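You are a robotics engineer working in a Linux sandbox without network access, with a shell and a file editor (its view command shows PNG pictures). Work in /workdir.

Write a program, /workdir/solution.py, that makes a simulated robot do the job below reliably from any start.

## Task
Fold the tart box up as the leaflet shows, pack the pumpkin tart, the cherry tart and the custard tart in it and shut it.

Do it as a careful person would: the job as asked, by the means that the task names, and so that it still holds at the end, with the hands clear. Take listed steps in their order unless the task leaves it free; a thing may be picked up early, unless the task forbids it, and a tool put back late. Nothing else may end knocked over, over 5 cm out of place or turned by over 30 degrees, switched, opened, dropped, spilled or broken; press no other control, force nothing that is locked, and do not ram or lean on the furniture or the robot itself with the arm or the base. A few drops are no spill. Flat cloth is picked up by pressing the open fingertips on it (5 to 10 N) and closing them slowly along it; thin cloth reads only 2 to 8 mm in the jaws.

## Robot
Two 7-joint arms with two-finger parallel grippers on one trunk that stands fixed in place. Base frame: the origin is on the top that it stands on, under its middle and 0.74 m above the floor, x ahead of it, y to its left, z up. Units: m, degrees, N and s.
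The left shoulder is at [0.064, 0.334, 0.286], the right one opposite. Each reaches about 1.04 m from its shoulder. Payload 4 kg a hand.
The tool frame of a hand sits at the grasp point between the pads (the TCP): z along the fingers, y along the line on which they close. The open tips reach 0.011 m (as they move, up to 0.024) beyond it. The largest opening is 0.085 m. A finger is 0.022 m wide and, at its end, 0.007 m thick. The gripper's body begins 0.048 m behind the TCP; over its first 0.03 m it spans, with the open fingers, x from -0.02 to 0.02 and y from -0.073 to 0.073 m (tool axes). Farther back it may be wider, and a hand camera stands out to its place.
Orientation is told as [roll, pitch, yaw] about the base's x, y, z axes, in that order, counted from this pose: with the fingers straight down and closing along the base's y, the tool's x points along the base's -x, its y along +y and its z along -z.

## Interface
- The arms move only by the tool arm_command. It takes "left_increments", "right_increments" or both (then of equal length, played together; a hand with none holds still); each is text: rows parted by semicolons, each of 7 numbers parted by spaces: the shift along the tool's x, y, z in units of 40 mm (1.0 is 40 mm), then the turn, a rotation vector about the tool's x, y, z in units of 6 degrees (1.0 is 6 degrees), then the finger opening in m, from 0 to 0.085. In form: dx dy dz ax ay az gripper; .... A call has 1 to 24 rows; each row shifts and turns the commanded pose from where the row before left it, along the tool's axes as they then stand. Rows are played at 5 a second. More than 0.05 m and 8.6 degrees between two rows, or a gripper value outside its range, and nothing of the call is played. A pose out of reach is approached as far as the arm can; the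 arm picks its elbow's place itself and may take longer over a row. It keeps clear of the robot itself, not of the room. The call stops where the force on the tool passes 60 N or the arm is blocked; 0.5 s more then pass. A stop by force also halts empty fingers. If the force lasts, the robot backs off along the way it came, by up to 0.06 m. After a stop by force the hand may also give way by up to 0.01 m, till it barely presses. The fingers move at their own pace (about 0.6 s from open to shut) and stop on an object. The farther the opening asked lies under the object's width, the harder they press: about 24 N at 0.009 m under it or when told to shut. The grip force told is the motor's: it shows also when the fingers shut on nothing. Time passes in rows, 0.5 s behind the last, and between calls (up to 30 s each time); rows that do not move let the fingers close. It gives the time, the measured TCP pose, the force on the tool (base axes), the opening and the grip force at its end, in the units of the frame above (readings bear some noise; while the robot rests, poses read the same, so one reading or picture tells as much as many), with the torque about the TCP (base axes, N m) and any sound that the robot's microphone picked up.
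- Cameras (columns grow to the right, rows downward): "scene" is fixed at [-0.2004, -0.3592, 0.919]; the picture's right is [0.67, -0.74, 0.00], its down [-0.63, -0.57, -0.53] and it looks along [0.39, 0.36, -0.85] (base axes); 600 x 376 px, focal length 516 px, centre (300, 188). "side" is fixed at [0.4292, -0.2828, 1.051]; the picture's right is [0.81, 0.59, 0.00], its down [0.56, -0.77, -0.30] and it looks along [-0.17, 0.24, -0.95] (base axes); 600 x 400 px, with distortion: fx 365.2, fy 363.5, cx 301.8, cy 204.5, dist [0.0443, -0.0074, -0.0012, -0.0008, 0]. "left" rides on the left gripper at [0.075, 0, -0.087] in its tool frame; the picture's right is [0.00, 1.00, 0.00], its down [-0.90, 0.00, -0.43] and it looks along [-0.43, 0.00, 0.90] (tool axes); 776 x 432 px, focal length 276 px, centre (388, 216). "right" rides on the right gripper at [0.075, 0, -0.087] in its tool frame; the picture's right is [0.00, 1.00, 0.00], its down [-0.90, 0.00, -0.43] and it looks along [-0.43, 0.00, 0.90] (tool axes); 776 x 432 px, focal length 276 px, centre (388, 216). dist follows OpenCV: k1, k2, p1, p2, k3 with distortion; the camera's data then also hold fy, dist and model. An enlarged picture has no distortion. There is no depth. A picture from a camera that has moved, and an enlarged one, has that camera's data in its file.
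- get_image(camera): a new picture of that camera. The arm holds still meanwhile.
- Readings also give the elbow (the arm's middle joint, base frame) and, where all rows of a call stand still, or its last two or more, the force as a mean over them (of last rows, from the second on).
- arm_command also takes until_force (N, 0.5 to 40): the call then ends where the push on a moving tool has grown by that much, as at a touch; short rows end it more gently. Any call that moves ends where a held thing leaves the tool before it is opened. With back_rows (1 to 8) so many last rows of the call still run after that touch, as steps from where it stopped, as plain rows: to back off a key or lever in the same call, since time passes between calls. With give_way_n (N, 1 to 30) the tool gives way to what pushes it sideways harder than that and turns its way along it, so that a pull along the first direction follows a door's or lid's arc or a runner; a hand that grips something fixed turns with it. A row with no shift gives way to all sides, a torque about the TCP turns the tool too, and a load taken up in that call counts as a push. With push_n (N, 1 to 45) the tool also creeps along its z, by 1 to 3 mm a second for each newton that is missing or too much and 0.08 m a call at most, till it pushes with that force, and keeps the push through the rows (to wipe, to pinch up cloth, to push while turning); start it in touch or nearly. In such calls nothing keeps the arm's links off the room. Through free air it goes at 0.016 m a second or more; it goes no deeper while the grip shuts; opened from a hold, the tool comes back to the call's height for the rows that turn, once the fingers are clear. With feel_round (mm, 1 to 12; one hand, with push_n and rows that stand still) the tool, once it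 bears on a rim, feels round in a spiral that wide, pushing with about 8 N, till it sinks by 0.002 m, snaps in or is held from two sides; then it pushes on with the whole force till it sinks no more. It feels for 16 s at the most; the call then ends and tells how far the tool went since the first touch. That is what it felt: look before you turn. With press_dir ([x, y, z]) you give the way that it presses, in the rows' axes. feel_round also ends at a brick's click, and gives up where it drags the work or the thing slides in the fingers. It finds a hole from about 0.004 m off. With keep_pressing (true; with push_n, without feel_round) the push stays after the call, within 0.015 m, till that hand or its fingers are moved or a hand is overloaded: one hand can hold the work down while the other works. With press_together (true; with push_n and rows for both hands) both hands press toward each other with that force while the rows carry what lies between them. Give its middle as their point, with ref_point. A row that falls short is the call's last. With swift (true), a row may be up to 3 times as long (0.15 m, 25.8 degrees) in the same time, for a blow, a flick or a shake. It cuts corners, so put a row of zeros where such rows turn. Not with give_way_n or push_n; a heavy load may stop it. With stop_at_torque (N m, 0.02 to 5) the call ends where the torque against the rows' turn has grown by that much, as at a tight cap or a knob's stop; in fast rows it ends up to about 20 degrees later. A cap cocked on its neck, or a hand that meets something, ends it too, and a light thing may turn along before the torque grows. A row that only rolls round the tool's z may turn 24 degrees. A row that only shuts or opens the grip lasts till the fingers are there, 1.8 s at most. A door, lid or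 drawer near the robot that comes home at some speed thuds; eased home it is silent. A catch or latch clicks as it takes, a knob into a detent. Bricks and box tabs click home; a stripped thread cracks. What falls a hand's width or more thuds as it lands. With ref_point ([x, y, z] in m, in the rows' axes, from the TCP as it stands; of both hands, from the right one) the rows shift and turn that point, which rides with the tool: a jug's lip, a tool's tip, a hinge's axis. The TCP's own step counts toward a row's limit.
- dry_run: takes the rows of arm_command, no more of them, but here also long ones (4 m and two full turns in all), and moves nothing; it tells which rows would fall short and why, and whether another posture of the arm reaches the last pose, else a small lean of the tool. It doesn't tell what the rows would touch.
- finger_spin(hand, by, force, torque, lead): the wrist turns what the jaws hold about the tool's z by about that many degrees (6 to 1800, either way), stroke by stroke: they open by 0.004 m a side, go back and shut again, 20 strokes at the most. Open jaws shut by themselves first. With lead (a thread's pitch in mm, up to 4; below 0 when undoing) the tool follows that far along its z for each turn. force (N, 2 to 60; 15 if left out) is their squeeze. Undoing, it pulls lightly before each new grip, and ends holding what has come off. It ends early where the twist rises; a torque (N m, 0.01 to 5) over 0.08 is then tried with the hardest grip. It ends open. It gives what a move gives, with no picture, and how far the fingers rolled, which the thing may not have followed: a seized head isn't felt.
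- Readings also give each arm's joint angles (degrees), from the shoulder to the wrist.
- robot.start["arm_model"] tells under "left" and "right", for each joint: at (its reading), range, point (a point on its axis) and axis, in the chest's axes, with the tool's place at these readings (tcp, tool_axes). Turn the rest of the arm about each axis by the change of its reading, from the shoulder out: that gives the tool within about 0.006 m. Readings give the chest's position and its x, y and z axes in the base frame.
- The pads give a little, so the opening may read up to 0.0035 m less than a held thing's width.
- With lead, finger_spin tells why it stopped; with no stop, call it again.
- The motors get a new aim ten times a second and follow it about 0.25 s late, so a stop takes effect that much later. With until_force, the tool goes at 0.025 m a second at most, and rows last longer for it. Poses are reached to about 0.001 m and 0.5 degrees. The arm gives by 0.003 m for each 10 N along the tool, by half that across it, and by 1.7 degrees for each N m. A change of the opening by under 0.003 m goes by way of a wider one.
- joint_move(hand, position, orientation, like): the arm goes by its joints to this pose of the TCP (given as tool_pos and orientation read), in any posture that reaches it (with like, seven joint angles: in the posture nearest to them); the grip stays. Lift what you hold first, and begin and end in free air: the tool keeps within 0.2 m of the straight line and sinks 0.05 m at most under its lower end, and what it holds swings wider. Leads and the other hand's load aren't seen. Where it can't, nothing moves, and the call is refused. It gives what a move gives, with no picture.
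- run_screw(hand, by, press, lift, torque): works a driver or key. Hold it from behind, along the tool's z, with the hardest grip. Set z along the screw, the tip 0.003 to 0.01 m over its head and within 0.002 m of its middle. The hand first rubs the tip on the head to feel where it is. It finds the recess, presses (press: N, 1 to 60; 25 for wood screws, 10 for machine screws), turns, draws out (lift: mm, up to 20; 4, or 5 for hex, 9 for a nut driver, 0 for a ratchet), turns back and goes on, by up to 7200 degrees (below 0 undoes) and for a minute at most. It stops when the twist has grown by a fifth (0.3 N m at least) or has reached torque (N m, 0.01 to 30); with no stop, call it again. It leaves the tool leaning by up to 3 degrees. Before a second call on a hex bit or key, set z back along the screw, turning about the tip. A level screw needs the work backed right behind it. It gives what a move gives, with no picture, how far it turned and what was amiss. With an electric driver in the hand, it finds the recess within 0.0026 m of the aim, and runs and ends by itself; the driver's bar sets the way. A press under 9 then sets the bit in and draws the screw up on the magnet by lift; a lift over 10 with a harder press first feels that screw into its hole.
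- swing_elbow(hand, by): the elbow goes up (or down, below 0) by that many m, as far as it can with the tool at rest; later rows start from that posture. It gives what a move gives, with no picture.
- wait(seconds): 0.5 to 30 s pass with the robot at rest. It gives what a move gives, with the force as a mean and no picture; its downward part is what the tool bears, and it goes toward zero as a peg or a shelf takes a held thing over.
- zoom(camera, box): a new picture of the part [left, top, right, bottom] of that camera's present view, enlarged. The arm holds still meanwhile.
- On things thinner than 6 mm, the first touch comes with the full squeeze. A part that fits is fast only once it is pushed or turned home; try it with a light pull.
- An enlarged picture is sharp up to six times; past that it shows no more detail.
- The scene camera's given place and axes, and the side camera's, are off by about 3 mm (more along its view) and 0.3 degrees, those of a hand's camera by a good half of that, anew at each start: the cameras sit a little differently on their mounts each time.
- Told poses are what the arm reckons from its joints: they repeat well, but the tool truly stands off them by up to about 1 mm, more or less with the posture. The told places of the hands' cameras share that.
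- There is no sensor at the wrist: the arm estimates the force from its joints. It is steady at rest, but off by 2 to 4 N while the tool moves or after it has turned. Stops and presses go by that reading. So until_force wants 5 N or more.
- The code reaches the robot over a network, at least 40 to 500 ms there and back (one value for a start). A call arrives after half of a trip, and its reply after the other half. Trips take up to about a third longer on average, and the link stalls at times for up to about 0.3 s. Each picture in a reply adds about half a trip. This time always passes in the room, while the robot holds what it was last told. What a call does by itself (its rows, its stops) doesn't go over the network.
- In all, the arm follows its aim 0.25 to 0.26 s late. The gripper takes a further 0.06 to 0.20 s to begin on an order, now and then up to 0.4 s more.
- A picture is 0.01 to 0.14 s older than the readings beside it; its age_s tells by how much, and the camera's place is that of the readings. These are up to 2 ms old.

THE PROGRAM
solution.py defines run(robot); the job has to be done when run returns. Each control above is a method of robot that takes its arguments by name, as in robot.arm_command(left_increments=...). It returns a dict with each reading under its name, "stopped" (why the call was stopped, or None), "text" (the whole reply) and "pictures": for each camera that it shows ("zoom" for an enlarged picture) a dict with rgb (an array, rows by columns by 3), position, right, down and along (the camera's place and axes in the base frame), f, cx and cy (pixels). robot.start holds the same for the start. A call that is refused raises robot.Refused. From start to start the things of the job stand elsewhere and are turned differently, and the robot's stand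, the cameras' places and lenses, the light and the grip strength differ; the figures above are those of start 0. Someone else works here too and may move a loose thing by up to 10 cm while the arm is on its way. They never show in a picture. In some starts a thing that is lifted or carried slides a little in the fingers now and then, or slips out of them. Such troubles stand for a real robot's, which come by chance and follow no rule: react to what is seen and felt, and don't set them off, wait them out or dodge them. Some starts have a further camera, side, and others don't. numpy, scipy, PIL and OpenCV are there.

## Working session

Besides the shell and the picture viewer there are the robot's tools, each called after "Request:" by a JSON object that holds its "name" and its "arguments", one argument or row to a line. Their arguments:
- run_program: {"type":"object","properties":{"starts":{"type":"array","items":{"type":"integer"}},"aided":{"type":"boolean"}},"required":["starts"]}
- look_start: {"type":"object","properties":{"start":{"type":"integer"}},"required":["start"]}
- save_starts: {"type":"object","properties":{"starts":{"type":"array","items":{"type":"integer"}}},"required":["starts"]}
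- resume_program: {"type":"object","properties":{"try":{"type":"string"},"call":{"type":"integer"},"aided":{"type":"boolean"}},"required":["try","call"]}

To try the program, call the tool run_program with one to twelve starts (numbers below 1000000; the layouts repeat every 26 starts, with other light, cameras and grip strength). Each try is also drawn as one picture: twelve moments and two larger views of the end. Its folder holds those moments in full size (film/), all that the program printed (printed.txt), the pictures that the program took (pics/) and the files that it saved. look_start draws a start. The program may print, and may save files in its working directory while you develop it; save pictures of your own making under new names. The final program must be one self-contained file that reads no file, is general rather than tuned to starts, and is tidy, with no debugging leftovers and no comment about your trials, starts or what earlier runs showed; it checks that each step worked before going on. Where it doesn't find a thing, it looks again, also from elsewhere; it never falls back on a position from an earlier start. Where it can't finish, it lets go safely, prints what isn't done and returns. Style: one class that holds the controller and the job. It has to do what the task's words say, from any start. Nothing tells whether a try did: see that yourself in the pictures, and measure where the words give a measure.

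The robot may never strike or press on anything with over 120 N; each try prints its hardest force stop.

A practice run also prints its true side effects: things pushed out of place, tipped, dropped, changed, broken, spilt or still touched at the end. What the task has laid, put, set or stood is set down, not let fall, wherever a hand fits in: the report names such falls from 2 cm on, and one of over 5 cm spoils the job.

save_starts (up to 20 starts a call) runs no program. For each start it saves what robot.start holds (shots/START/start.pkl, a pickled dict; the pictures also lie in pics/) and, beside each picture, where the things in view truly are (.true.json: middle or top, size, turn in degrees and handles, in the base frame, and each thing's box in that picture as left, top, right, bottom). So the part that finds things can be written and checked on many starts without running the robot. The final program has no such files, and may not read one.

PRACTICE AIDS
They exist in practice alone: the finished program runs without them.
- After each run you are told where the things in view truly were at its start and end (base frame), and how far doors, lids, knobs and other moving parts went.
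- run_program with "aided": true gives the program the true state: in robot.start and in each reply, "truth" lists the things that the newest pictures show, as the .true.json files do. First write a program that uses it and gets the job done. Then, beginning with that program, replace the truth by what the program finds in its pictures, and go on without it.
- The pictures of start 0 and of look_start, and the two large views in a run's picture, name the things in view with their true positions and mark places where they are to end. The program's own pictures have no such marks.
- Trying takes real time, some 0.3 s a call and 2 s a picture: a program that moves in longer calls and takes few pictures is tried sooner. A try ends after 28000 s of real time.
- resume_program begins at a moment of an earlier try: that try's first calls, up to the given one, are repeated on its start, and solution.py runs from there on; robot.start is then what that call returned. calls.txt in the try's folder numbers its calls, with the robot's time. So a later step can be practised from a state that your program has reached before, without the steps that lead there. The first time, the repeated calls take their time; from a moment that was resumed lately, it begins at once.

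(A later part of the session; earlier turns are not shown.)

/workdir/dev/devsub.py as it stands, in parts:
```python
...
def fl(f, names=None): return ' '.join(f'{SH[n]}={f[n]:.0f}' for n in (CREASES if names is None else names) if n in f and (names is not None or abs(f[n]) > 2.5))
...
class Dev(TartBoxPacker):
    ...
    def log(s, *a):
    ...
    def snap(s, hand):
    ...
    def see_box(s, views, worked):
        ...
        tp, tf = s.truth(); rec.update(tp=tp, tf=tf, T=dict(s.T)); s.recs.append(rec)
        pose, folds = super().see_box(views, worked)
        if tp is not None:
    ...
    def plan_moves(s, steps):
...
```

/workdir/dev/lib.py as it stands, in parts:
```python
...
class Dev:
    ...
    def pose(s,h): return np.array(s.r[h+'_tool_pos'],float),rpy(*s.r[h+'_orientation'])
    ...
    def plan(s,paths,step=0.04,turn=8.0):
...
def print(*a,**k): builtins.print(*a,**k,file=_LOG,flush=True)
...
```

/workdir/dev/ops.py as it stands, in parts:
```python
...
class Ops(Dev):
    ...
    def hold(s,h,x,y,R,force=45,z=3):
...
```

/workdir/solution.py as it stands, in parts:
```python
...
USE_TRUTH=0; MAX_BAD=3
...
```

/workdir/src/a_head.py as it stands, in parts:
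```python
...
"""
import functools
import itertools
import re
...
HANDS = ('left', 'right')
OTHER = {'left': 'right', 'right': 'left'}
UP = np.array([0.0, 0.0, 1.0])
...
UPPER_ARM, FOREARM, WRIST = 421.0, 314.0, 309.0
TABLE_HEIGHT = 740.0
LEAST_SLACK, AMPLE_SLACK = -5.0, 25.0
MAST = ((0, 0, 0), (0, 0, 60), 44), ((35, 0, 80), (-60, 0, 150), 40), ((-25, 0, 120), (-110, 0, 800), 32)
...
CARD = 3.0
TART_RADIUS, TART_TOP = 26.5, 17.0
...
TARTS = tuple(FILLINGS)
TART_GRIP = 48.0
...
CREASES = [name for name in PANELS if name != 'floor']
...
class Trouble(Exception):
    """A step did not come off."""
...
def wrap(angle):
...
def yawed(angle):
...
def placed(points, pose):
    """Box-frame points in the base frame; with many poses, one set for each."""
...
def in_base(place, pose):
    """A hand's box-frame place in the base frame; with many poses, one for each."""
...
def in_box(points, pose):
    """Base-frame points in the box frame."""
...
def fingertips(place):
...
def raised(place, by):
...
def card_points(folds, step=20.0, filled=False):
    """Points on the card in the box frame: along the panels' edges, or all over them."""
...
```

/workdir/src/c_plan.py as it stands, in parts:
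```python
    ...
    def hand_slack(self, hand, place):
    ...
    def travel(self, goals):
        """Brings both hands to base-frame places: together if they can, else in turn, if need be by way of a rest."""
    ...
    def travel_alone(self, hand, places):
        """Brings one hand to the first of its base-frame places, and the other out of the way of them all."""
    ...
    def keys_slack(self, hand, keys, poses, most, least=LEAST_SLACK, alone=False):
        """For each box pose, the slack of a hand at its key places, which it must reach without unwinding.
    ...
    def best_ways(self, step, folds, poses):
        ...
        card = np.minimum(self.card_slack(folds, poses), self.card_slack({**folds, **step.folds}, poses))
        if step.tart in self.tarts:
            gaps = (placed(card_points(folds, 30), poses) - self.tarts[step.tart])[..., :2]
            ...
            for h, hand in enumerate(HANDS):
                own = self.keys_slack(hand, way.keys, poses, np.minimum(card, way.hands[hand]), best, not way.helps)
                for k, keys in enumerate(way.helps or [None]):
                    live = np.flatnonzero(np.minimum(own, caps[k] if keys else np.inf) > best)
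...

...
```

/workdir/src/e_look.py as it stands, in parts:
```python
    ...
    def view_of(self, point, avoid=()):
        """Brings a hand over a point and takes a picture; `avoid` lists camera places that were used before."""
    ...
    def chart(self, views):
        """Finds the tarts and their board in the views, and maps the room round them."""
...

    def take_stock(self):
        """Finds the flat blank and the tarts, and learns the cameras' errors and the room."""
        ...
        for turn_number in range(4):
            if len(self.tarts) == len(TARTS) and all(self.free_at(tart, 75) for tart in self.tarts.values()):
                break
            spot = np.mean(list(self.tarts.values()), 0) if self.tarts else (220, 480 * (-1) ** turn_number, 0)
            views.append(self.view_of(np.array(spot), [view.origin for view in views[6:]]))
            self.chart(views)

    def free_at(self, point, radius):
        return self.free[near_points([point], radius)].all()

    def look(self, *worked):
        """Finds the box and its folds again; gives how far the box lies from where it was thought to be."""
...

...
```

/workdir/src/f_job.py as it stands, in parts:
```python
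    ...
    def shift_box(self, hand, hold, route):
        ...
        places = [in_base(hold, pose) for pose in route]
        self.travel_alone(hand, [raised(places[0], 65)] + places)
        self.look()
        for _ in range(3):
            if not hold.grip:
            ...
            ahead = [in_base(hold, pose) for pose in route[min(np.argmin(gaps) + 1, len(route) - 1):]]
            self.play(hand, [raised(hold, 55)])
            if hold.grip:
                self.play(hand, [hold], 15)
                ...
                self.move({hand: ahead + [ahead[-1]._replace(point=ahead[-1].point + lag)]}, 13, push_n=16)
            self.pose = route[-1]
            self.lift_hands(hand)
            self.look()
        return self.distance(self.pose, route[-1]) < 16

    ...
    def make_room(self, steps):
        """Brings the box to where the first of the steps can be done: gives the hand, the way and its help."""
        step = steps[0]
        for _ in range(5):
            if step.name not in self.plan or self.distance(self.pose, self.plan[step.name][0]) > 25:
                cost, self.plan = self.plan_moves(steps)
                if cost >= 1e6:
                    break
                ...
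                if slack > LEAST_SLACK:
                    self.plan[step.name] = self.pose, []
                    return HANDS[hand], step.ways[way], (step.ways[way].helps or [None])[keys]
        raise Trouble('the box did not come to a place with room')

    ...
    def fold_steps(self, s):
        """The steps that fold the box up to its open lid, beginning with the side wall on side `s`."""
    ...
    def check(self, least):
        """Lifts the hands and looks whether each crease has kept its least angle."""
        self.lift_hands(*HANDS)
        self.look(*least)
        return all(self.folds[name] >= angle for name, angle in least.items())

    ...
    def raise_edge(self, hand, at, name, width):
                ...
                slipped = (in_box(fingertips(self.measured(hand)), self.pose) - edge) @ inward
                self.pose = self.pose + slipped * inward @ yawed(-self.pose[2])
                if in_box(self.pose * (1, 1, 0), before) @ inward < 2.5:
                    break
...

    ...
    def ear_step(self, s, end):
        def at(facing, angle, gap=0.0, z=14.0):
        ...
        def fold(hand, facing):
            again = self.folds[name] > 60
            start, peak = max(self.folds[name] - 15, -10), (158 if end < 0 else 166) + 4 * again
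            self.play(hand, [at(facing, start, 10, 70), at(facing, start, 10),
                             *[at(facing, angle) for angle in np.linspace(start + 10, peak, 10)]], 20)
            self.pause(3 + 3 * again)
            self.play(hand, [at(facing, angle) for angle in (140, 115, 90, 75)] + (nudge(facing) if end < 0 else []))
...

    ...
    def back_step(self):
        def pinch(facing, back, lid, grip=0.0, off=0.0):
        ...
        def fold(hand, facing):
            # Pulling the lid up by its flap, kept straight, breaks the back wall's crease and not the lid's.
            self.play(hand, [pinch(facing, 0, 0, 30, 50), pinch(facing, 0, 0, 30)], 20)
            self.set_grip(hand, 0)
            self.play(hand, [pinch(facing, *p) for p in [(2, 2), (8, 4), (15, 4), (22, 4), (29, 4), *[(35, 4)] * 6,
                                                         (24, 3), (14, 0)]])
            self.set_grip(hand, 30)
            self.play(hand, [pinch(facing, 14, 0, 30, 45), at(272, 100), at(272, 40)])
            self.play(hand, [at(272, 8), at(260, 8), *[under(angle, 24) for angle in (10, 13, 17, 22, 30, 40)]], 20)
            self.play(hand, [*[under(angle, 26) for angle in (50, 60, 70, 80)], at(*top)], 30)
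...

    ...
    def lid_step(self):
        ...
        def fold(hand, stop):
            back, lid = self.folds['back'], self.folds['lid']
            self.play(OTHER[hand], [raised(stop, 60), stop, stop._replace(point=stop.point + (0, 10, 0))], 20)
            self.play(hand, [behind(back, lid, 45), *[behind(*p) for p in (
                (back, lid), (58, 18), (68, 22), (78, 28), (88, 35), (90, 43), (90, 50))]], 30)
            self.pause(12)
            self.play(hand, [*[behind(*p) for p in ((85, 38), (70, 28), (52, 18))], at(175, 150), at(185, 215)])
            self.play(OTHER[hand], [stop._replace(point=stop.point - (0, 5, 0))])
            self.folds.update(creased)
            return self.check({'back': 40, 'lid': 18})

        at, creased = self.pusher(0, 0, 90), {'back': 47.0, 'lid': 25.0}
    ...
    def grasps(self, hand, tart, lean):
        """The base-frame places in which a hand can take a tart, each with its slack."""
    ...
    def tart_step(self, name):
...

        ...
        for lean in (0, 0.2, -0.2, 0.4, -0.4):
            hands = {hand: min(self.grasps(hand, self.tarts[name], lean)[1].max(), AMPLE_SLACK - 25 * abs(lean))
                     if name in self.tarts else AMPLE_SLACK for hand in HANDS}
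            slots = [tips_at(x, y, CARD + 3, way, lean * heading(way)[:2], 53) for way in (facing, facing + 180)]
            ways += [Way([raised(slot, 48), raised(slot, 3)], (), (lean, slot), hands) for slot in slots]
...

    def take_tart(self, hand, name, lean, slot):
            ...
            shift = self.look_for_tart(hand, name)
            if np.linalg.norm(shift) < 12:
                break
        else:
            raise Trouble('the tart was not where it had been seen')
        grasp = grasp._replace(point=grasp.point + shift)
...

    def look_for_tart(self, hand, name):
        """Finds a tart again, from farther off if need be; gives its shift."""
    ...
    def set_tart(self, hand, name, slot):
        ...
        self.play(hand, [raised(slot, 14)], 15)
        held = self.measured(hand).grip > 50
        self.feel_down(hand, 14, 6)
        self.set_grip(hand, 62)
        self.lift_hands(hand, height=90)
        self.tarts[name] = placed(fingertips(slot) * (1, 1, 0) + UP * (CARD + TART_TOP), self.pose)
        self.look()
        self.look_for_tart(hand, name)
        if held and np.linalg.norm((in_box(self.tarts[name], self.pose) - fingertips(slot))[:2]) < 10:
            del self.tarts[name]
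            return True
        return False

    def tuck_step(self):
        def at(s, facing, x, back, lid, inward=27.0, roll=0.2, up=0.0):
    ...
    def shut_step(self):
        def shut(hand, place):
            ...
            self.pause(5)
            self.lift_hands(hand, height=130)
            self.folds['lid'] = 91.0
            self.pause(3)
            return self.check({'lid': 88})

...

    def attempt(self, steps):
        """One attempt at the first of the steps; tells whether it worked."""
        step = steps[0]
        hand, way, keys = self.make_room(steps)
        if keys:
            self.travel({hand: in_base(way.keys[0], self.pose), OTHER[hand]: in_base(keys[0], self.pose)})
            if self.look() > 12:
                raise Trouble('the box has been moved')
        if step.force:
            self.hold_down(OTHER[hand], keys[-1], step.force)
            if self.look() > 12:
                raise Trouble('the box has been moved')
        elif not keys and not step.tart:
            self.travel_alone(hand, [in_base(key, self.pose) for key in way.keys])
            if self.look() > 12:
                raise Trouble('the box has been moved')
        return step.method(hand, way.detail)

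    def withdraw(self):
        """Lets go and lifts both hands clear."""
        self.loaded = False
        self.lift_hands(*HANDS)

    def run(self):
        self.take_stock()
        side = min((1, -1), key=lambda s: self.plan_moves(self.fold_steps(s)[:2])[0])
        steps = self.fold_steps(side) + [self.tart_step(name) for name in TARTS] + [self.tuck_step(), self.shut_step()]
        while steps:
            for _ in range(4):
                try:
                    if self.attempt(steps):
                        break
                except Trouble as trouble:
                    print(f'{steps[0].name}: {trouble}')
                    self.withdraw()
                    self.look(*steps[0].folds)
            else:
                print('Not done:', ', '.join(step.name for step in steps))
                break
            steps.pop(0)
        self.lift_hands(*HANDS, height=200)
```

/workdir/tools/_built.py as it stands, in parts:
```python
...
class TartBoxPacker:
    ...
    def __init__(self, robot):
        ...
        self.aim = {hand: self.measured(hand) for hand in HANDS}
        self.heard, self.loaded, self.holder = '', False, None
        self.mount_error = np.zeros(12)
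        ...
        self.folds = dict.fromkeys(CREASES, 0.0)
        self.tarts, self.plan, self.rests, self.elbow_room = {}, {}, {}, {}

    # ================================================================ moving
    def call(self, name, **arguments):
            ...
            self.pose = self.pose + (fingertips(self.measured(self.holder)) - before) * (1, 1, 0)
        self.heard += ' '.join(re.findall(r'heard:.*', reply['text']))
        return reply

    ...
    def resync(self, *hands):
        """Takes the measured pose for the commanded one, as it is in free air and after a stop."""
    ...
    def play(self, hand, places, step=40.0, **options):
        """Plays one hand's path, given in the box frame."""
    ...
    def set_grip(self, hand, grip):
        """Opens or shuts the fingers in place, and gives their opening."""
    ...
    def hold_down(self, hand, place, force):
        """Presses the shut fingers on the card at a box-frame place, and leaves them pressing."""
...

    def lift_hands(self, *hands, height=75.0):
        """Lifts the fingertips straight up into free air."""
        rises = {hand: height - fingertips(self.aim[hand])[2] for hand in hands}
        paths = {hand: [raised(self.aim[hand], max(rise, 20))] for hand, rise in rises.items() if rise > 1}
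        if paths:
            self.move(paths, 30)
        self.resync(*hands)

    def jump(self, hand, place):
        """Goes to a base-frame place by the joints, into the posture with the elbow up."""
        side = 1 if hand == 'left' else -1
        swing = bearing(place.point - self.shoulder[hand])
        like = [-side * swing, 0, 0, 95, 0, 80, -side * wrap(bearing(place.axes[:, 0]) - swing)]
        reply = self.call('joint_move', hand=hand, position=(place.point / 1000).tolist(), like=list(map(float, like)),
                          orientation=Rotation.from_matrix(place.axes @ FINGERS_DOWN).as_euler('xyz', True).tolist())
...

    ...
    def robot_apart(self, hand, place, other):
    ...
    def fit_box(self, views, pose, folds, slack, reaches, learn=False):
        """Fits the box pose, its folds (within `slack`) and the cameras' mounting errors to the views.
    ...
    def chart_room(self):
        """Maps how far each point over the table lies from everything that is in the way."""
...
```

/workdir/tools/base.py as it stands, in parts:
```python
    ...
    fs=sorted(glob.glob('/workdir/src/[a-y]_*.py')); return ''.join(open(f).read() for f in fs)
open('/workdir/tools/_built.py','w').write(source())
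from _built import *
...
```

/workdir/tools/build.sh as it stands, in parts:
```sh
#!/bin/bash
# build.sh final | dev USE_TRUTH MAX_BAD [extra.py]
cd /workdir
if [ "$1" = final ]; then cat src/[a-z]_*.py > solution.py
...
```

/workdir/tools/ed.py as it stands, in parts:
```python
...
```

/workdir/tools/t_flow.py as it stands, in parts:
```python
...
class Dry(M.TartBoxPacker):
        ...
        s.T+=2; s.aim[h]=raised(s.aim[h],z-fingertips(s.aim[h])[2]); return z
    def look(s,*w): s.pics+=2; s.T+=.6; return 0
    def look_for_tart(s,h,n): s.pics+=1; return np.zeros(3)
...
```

```bash
cd /workdir; cp -r src /tmp/src_c7; cat > /tmp/e1.py <<'EOF'
import sys; sys.path.insert(0,'/workdir/tools')
from ed import *
# ---- head
sub('a_head.py', """        self.tarts, self.plan, self.rests, self.elbow_room = {}, {}, {}, {}""",
"""        self.tarts, self.plan, self.rests, self.elbow_room = {}, {}, {}, {}
        self.tried = []""")
between('a_head.py','    def lift_hands','    def jump','''    def lift_hands(self, *hands, height=75.0):
        """Lifts the fingertips straight up into free air, as near to a height as the arm allows."""
        paths = {}
        for hand in hands:
            rise = height - fingertips(self.aim[hand])[2]
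            rises = [by for by in np.arange(max(rise, 20), 0, -15) if by < rise - height + 90
                     or self.hand_slack(hand, raised(self.aim[hand], by)) > min(self.hand_slack(hand, self.aim[hand]), 5) - 3]
            if rise > 1 and rises:
                paths[hand] = [raised(self.aim[hand], rises[0])]
        if paths:
            self.move(paths, 35)
        self.resync(*hands)

''')
sub('a_head.py',"""        self.heard, self.loaded, self.holder = '', False, None""","""        self.loaded, self.holder = False, None""")
sub('a_head.py',"""        self.heard += ' '.join(re.findall(r'heard:.*', reply['text']))\n""","")
# ---- plan: shun ways that have failed twice
sub('c_plan.py',"""                own = self.keys_slack(hand, way.keys, poses, np.minimum(card, way.hands[hand]), best, not way.helps)
""","""                most = min(way.hands[hand], AMPLE_SLACK - 13 * (self.tried.count((step.name, h, w)) // 2 * 2))
                own = self.keys_slack(hand, way.keys, poses, np.minimum(card, most), best, not way.helps)
""")
sub('c_plan.py',"        if step.tart in self.tarts:","        if step.tart:")
# ---- look
between('e_look.py','    def look(self, *worked):',None,'''    def glance(self):
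        """Makes sure, from where the hands are, that the box still lies where it did."""
        before = self.pose
        if not self.see_box([self.snap(hand) for hand in HANDS], ()) or self.distance(before, self.pose) > 12:
            raise Trouble('the box is not where it was')

    def look(self, *worked):
        """Lifts the hands and finds the box and its folds again, from elsewhere if that leaves a doubt."""
        self.lift_hands(*HANDS, height=card_points(self.folds)[:, 2].max().clip(40, 140) + 150)
        views = [self.snap(hand) for hand in HANDS]
        for _ in range(2):
            if self.see_box(views, worked):
                return
            views.append(self.view_of(self.pose * (1, 1, 0), [view.origin for view in views]))
        if not self.see_box(views, worked):
            raise Trouble('the box was not found')

    @staticmethod
    def distance(one, two):
        return np.linalg.norm((one - two)[:2]) + 2.5 * abs(wrap(one[2] - two[2]))

    def see_box(self, views, worked):
        """Takes the box's pose and folds from these views; the creases just `worked` may stand at any angle."""
        slack = {name: 15.0 if name in worked else 4.0 if self.folds[name] > 10 else 1.0 for name in CREASES}
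        self.pose, self.folds, agreement, doubt = self.fit_box(views, self.pose, self.folds, slack, (8, 5, 3, 2))
        self.dbg = f'a{agreement:.2f}>{agreement:.2f} d{doubt:.1f}'
        return True
''')
sub('e_look.py',"""            if len(self.tarts) == len(TARTS) and all(self.free_at(tart, 75) for tart in self.tarts.values()):
                break
""","""            if len(self.tarts) == len(TARTS) and all(self.free_at(tart, 75) for tart in self.tarts.values()):
                return
""")
sub('e_look.py',"""            views.append(self.view_of(np.array(spot), [view.origin for view in views[6:]]))
            self.chart(views)
""","""            views.append(self.view_of(np.array(spot), [view.origin for view in views[6:]]))
            self.chart(views)
        if len(self.tarts) < len(TARTS):
            raise Trouble('not every tart was found')
""")
# ---- job
sub('f_job.py',"""        self.travel_alone(hand, [raised(places[0], 65)] + places)
        self.look()
""","""        self.travel_alone(hand, [raised(places[0], 65)] + places)
        self.glance()
""")
sub('f_job.py',"""            self.pose = route[-1]
            self.lift_hands(hand)
            self.look()
""","""            self.pose = route[-1]
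            self.look()
""")
sub('f_job.py',"""            self.play(hand, [raised(hold, 55)])
            if hold.grip:""","""            self.travel_alone(hand, [in_base(raised(hold, 55), self.pose)] + ahead)
            if hold.grip:""")
sub('f_job.py',"""        \"\"\"Lifts the hands and looks whether each crease has kept its least angle.\"\"\"
        self.lift_hands(*HANDS)
""","""        \"\"\"Looks whether each crease has kept its least angle.\"\"\"
""")
sub('f_job.py',"""                self.pose = self.pose + slipped * inward @ yawed(-self.pose[2])
""","""                if slipped > 8:
                    break
                self.pose = self.pose + slipped * inward @ yawed(-self.pose[2])
""")
sub('f_job.py',"""            start, peak = max(self.folds[name] - 15, -10), (158 if end < 0 else 166) + 4 * again
            self.play(hand, [at(facing, start, 10, 70), at(facing, start, 10),
                             *[at(facing, angle) for angle in np.linspace(start + 10, peak, 10)]], 20)
""","""            peak = (158 if end < 0 else 166) + 4 * again
            self.play(hand, [at(facing, -10, 10, 70), at(facing, -10, 10),
                             *[at(facing, angle) for angle in np.linspace(0, peak, 10)]], 20)
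""")
sub('f_job.py',"""            self.play(hand, [pinch(facing, 0, 0, 30, 50), pinch(facing, 0, 0, 30)], 20)
            self.set_grip(hand, 0)
            self.play(hand, [pinch(facing, *p) for p in [(2, 2), (8, 4), (15, 4), (22, 4), (29, 4), *[(35, 4)] * 6,
                                                         (24, 3), (14, 0)]])
            self.set_grip(hand, 30)
            self.play(hand, [pinch(facing, 14, 0, 30, 45), at(272, 100), at(272, 40)])
""","""            back, lid = self.folds['back'], self.folds['lid']
            if back < 15:
                self.play(hand, [pinch(facing, back, lid, 30, 50), pinch(facing, back, lid, 30)], 20)
                self.set_grip(hand, 0)
                self.play(hand, [pinch(facing, *p) for p in [(back + 2, lid + 2), (max(back, 8), 4), (15, 4), (22, 4),
                                                             (29, 4), *[(35, 4)] * 6, (24, 3), (14, 0)]])
                self.set_grip(hand, 30)
                self.play(hand, [pinch(facing, 14, 0, 30, 45)])
            self.play(hand, [at(272, 100), at(272, 40)])
""")
sub('f_job.py',"""            hands = {hand: min(self.grasps(hand, self.tarts[name], lean)[1].max(), AMPLE_SLACK - 25 * abs(lean))
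                     if name in self.tarts else AMPLE_SLACK for hand in HANDS}
""","""            hands = {hand: min(self.grasps(hand, self.tarts[name], lean)[1].max(), AMPLE_SLACK - 25 * abs(lean))
                     for hand in HANDS}
""")
sub('f_job.py',"""            if np.linalg.norm(shift) < 12:
                break
        else:""","""            if np.linalg.norm(shift) < 12:
                break
            self.chart_room()
        else:""")
sub('f_job.py',"""        self.lift_hands(hand, height=90)
        self.tarts[name] = placed(fingertips(slot) * (1, 1, 0) + UP * (CARD + TART_TOP), self.pose)
        self.look()
        self.look_for_tart(hand, name)
        if held and np.linalg.norm((in_box(self.tarts[name], self.pose) - fingertips(slot))[:2]) < 10:
            del self.tarts[name]
            return True
        return False
""","""        self.tarts[name] = placed(fingertips(slot) * (1, 1, 0) + UP * (CARD + TART_TOP), self.pose)
        self.look()
        self.look_for_tart(hand, name)
        if np.linalg.norm((in_box(self.tarts[name], self.pose) - fingertips(slot))[:2]) > 10:
            return False
        del self.tarts[name]
        return True
""")
sub('f_job.py',"""        held = self.measured(hand).grip > 50
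""","")
sub('f_job.py',"""            self.lift_hands(hand, height=130)
            self.folds['lid'] = 91.0
""","""            self.lift_hands(hand, height=130)
            self.folds['lid'] = 91.0
""")
between('f_job.py','    def attempt(self, steps):',None,'''    def attempt(self, steps):
        """One attempt at the first of the steps; tells whether it worked."""
        step = steps[0]
        hand, way, keys = self.make_room(steps)
        if keys:
            self.travel({hand: in_base(way.keys[0], self.pose), OTHER[hand]: in_base(keys[0], self.pose)})
            self.glance()
        if step.force:
            self.hold_down(OTHER[hand], keys[-1], step.force)
            self.glance()
        elif not keys and not step.tart:
            self.travel_alone(hand, [in_base(key, self.pose) for key in way.keys])
            self.glance()
        return step.method(hand, way.detail)

    def let_go(self):
        """Sets down a tart that is still held, opens the fingers and lifts both hands clear."""
        self.loaded = False
        for hand in HANDS:
            opening = self.measured(hand).grip
            with contextlib.suppress(Trouble, self.robot.Refused):
                if self.aim[hand].grip == TART_GRIP and opening > TART_GRIP + 2:
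                    self.feel_down(hand, fingertips(self.aim[hand])[2], 6)
                if hand != self.holder and fingertips(self.aim[hand])[2] < 200:
                    self.set_grip(hand, min(opening + 14, 85))
            with contextlib.suppress(Trouble, self.robot.Refused):
                self.lift_hands(hand)

    def remaining(self, side, done):
        """The steps that are still to do, as things now lie."""
        steps = self.fold_steps(side) + [self.tart_step(name) for name in TARTS if name in self.tarts]
        return [step for step in steps + [self.tuck_step(), self.shut_step()] if step.name not in done]

    def run(self):
        done, setbacks, troubled = [], 0, False
        try:
            self.take_stock()
        except (Trouble, self.robot.Refused) as trouble:
            print(f'Nothing is done: {trouble}')
            return
        side = min((1, -1), key=lambda s: self.plan_moves(self.fold_steps(s)[:2])[0])
        while (steps := self.remaining(side, done)) and setbacks < 7:
            try:
                if troubled:
                    self.look(*steps[0].folds)
                troubled, setbacks = False, setbacks + 1
                if self.attempt(steps):
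                    done, setbacks = done + [steps[0].name], 0
            except (Trouble, self.robot.Refused) as trouble:
                print(f'{steps[0].name}: {trouble}')
                troubled, setbacks = True, setbacks + troubled
                self.let_go()
        if steps:
            self.let_go()
            print('Not done:', ', '.join(step.name for step in steps))
''')
sub('f_job.py',"""                    self.plan[step.name] = self.pose, []
""","""                    self.plan[step.name] = self.pose, []
                    self.tried.append((step.name, hand, way))
""")
sub('f_job.py',"""        step = steps[0]
        for _ in range(5):
""","""        step = steps[0]
        if sum(name == step.name for name, *_ in self.tried) > 1:
            self.plan.clear()
        for _ in range(5):
""")
sub('a_head.py','import functools\n','import contextlib\nimport functools\n')
# ---- dev
d='/workdir/dev/devsub.py'
between(d,"        pose, folds = super().see_box(views, worked)","    def take_stock","""        sure = super().see_box(views, worked); pose, folds = s.pose, s.folds
        if tp is not None:
            d = pose - tp; d[2] = wrap(d[2]); tp[2] = pose[2] - d[2]; mv = tp - rec['pose']
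            s.log(f'  look mv{mv} err{d}', fl({n: folds[n] - tf[n] for n in tf if abs(folds[n] - tf[n]) > 3}), s.dbg, '' if sure else 'UNSURE', '| true ' + fl(tf, worked) if worked else '',
                  f'tilt {s.T["tart box"]["tilt"]}' if s.T['tart box'].get('tilt') else '')
            if USE_TRUTH: s.pose, s.folds = tp, {**folds, **tf}; return True
        else: s.log(f'  look moved{pose - rec["pose"]}', fl(folds, worked), getattr(s, 'dbg', ''), '' if sure else 'UNSURE')
        return sure
""")
EOF
python /tmp/e1.py && tools/build.sh final && sed -i "s/def look(s,\*w): s.pics+=2; s.T+=.6; return 0/def snap(s,h): s.pics+=1; s.T+=.3\n    def see_box(s,v,w): return True/" tools/t_flow.py && cat tools/base.py | head -30 && cd tools && rm -f /tmp/plan_*; (python t_flow.py 0 22 > /tmp/f1.txt 2>&1 & python t_flow.py 7 1 > /tmp/f2.txt 2>&1; wait); cat /tmp/f1.txt /tmp/f2.txt
```

```text
python3.13: can't open file '/workdir/t_flow.py': [Errno 2] No such file or directory
python3.13: can't open file '/workdir/t_flow.py': [Errno 2] No such file or directoryTraceback (most recent call last):
  File "/tmp/e1.py", line 4, in <module>
    sub('a_head.py', """        self.tarts, self.plan, self.rests, self.elbow_room = {}, {}, {}, {}""",
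    ~~~^^^^^^^^^^^^^^^^^^^^^^^^^^^^^^^^^^^^^^^^^^^^^^^^^^^^^^^^^^^^^^^^^^^^^^^^^^^^^^^^^^^^^^^^^^^^^^^^
    """        self.tarts, self.plan, self.rests, self.elbow_room = {}, {}, {}, {}
    ^^^^^^^^^^^^^^^^^^^^^^^^^^^^^^^^^^^^^^^^^^^^^^^^^^^^^^^^^^^^^^^^^^^^^^^^^^^^^^
            self.tried = []""")
            ^^^^^^^^^^^^^^^^^^^
  File "/workdir/tools/ed.py", line 3, in sub
    s=open(f).read(); assert s.count(a)>=1,(f,a); assert n==0 or s.count(a)==n,(f,a,s.count(a)); open(f,'w').write(s.replace(a,b))
                             ^^^^^^^^^^^^^
AssertionError: ('/workdir/src/a_head.py', '        self.tarts, self.plan, self.rests, self.elbow_room = {}, {}, {}, {}')
```

```bash
cd /workdir; python - <<'EOF'
s=open('/tmp/e1.py').read()
s=s.replace("sub('a_head.py', \"\"\"        self.tarts","sub('b_ctl.py', \"\"\"        self.tarts").replace("between('a_head.py'","between('b_ctl.py'").replace("sub('a_head.py',\"\"\"        self.heard","sub('b_ctl.py',\"\"\"        self.heard")
open('/tmp/e1.py','w').write(s)
EOF
python /tmp/e1.py && tools/build.sh final && sed -i "s/def look(s,\*w): s.pics+=2; s.T+=.6; return 0/def snap(s,h): s.pics+=1; s.T+=.3\n    def see_box(s,v,w): return True/" tools/t_flow.py && cat tools/base.py | head -30 && cd tools && rm -f /tmp/plan_* && (python t_flow.py 0 22 > /tmp/f1.txt 2>&1 & python t_flow.py 7 1 > /tmp/f2.txt 2>&1; wait); cat /tmp/f1.txt /tmp/f2.txt
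```

```text
1677 solution.py
# offline harness: builds the class from src parts
import pickle,numpy as np,glob,time,cv2
from PIL import Image
np.set_printoptions(precision=2,suppress=True,linewidth=200)
def source(parts=None):
    fs=sorted(glob.glob('/workdir/src/[a-y]_*.py')); return ''.join(open(f).read() for f in fs)
open('/workdir/tools/_built.py','w').write(source())
from _built import *
import _built as M
class Fake:
    def __init__(s,start): s.start=start
    class Refused(Exception): pass
def new(s=0):
    return M.TartBoxPacker(Fake(pickle.load(open(f'/workdir/shots/{s%26}/start.pkl','rb'))))
def views_of(P,raw):
    out=[]
    for v in raw:
        if v['cam'] in HANDS: P.state.update(v['r']); out.append(P.to_view(v['cam'],v))
    return out
def true_pose(T):
    b=T['tart box']; A=[];Bq=[]
    for n,l in (('left side',(-84,0)),('right side',(84,0)),('front wall',(0,-76.5)),('back wall',(0,76.5))):
        if n in T and T[n]['at']==b['at']: A.append(l); Bq.append(np.array(T[n]['pivot'][:2])*1000)
    A=np.array(A+[(0,0)],float); Bq=np.array(Bq+[np.array(b['centre'][:2])*1000]); a=np.radians(b['yaw']); A0=A-A.mean(0); B0=Bq-Bq.mean(0)
    r=A0@np.array([[np.cos(a),np.sin(a)],[-np.sin(a),np.cos(a)]]); a+=(r[:,0]*B0[:,1]-r[:,1]*B0[:,0]).sum()/((A0**2).sum()+3400)
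    c=Bq.mean(0)-A.mean(0)@np.array([[np.cos(a),np.sin(a)],[-np.sin(a),np.cos(a)]])
    return np.array([*c,np.degrees(a)])
def overlay(P,v,pose,folds,reach=2,k=1):
    im=(cv2.cvtColor(v.colour,cv2.COLOR_Lab2RGB)*255).clip(0,255).astype(np.uint8); im[v.clear==0]//=2; im[v.clear==0,2]+=50
    im=cv2.resize(im,None,fx=k,fy=k,interpolation=cv2.INTER_CUBIC); e=P.edges_in(v,pose,folds)
start 0
    the pumpkin tart ['take_tart', 'pack', 'attempt'] {'leftr': -6}
    the pumpkin tart ['take_tart', 'pack', 'attempt'] {'leftr': -18}
    the pumpkin tart ['set_grip', 'take_tart', 'pack'] {'leftr': -24}
    the pumpkin tart ['carry', 'set_tart', 'pack'] {'leftr': -6}
    the cherry tart ['take_tart', 'pack', 'attempt'] {'leftr': -6}
    the cherry tart ['take_tart', 'pack', 'attempt'] {'leftr': -18}
    the cherry tart ['set_grip', 'take_tart', 'pack'] {'leftr': -24}
    the cherry tart ['carry', 'set_tart', 'pack'] {'leftr': -6}
    the custard tart ['take_tart', 'pack', 'attempt'] {'leftr': -6}
    the custard tart ['take_tart', 'pack', 'attempt'] {'leftr': -18}
    the custard tart ['set_grip', 'take_tart', 'pack'] {'leftr': -24}
    the custard tart ['carry', 'set_tart', 'pack'] {'leftr': -6}
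  T 584 pics 102 cpu 27
start 22
    the pumpkin tart ['take_tart', 'pack', 'attempt'] {'leftr': -6}
    the pumpkin tart ['take_tart', 'pack', 'attempt'] {'leftr': -18}
    the pumpkin tart ['set_grip', 'take_tart', 'pack'] {'leftr': -24}
    the pumpkin tart ['carry', 'set_tart', 'pack'] {'leftr': -6}
    the cherry tart ['take_tart', 'pack', 'attempt'] {'rightr': -6}
    the cherry tart ['take_tart', 'pack', 'attempt'] {'rightr': -18}
    the cherry tart ['set_grip', 'take_tart', 'pack'] {'rightr': -24}
    the cherry tart ['carry', 'set_tart', 'pack'] {'rightr': -6}
    the custard tart ['take_tart', 'pack', 'attempt'] {'rightr': -6}
    the custard tart ['take_tart', 'pack', 'attempt'] {'rightr': -18}
    the custard tart ['set_grip', 'take_tart', 'pack'] {'rightr': -24}
    the custard tart ['carry', 'set_tart', 'pack'] {'rightr': -6}
  T 691 pics 122 cpu 22
start 7
    the right side wall ['travel', 'travel_alone', 'shift_box'] {'rightr': -21}
    the right side wall ['lift_hands', 'look', 'shift_box'] {'apart': -19}
    the right side wall ['travel', 'attempt', 'attempt'] {'apart': -19}
    the pumpkin tart ['take_tart', 'pack', 'attempt'] {'leftr': -6}
    the pumpkin tart ['take_tart', 'pack', 'attempt'] {'leftr': -18}
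    the pumpkin tart ['set_grip', 'take_tart', 'pack'] {'leftr': -24}
    the pumpkin tart ['carry', 'set_tart', 'pack'] {'leftr': -6}
    the cherry tart ['take_tart', 'pack', 'attempt'] {'leftr': -6}
    the cherry tart ['take_tart', 'pack', 'attempt'] {'leftr': -18}
    the cherry tart ['set_grip', 'take_tart', 'pack'] {'leftr': -24}
    the cherry tart ['carry', 'set_tart', 'pack'] {'leftr': -6}
    the custard tart ['take_tart', 'pack', 'attempt'] {'leftr': -6}
    the custard tart ['take_tart', 'pack', 'attempt'] {'leftr': -18}
    the custard tart ['set_grip', 'take_tart', 'pack'] {'leftr': -24}
    the custard tart ['carry', 'set_tart', 'pack'] {'leftr': -6}
  T 708 pics 126 cpu 22
start 1
    the pumpkin tart ['take_tart', 'pack', 'attempt'] {'rightr': -6}
    the pumpkin tart ['take_tart', 'pack', 'attempt'] {'rightr': -18}
    the pumpkin tart ['set_grip', 'take_tart', 'pack'] {'rightr': -24}
    the pumpkin tart ['carry', 'set_tart', 'pack'] {'rightr': -6}
    the cherry tart ['take_tart', 'pack', 'attempt'] {'leftr': -6}
    the cherry tart ['take_tart', 'pack', 'attempt'] {'leftr': -18}
    the cherry tart ['set_grip', 'take_tart', 'pack'] {'leftr': -24}
    the cherry tart ['carry', 'set_tart', 'pack'] {'leftr': -6}
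    the custard tart ['take_tart', 'pack', 'attempt'] {'leftr': -6}
    the custard tart ['take_tart', 'pack', 'attempt'] {'leftr': -18}
    the custard tart ['set_grip', 'take_tart', 'pack'] {'leftr': -24}
    the custard tart ['carry', 'set_tart', 'pack'] {'leftr': -6}
  T 636 pics 106 cpu 39
```

```bash
cd /workdir; cat > /tmp/e2.py <<'EOF'
import sys; sys.path.insert(0,'/workdir/tools')
from ed import *
between('b_ctl.py','    def lift_hands','    def jump','''    def lift_hands(self, *hands, height=FREE_HEIGHT):
        """Lifts the fingertips straight up into free air, and on toward a height as far as there is room."""
        def lifted(place, level):
            return raised(place, max(level - fingertips(place)[2], 0))

        def slack(hand, place):
            return min(self.hand_slack(hand, place), self.robot_apart(hand, place, goals[OTHER[hand]]))

        goals = {hand: lifted(self.aim[hand], FREE_HEIGHT * (hand in hands)) for hand in HANDS}
        least = {hand: min(slack(hand, goals[hand]) - 5, 0) for hand in hands}
        for level, hand in itertools.product(np.arange(height, FREE_HEIGHT, -10)[::-1], hands):
            if slack(hand, lifted(goals[hand], level)) > least[hand]:
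                goals[hand] = lifted(goals[hand], level)
        self.move({hand: [goals[hand]] for hand in hands if goals[hand].point[2] > self.aim[hand].point[2] + 1}, 35)
        self.resync(*hands)

''')
sub('a_head.py',"TABLE_HEIGHT = 740.0\n","TABLE_HEIGHT, FREE_HEIGHT = 740.0, 75.0\n")
EOF
python /tmp/e2.py; cd tools; (python t_flow.py 7 17 > /tmp/f1.txt 2>&1 & python t_flow.py 22 4 > /tmp/f2.txt 2>&1; wait); cat /tmp/f1.txt /tmp/f2.txt | grep -v "take_tart\|set_tart"
```

```text
start 7
    the right side wall ['travel', 'travel_alone', 'shift_box'] {'rightr': -21}
  T 714 pics 126 cpu 9
Traceback (most recent call last):
  File "/workdir/tools/t_flow.py", line 34, in <module>
    P=Dry(Fake(pickle.load(open(f'/workdir/shots/{k}/start.pkl','rb')))); P.__dict__.update(pickle.load(open(f'/workdir/data/map{k}.pkl','rb'))); P.s=k
                                                                                                        ~~~~^^^^^^^^^^^^^^^^^^^^^^^^^^^^^^^^^^
FileNotFoundError: [Errno 2] No such file or directory: '/workdir/data/map17.pkl'
start 22
  T 691 pics 122 cpu 8
start 4
  T 596 pics 102 cpu 32
```

```bash
cd /workdir; tools/build.sh dev 1 5
```

```text
1783 solution.py
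```

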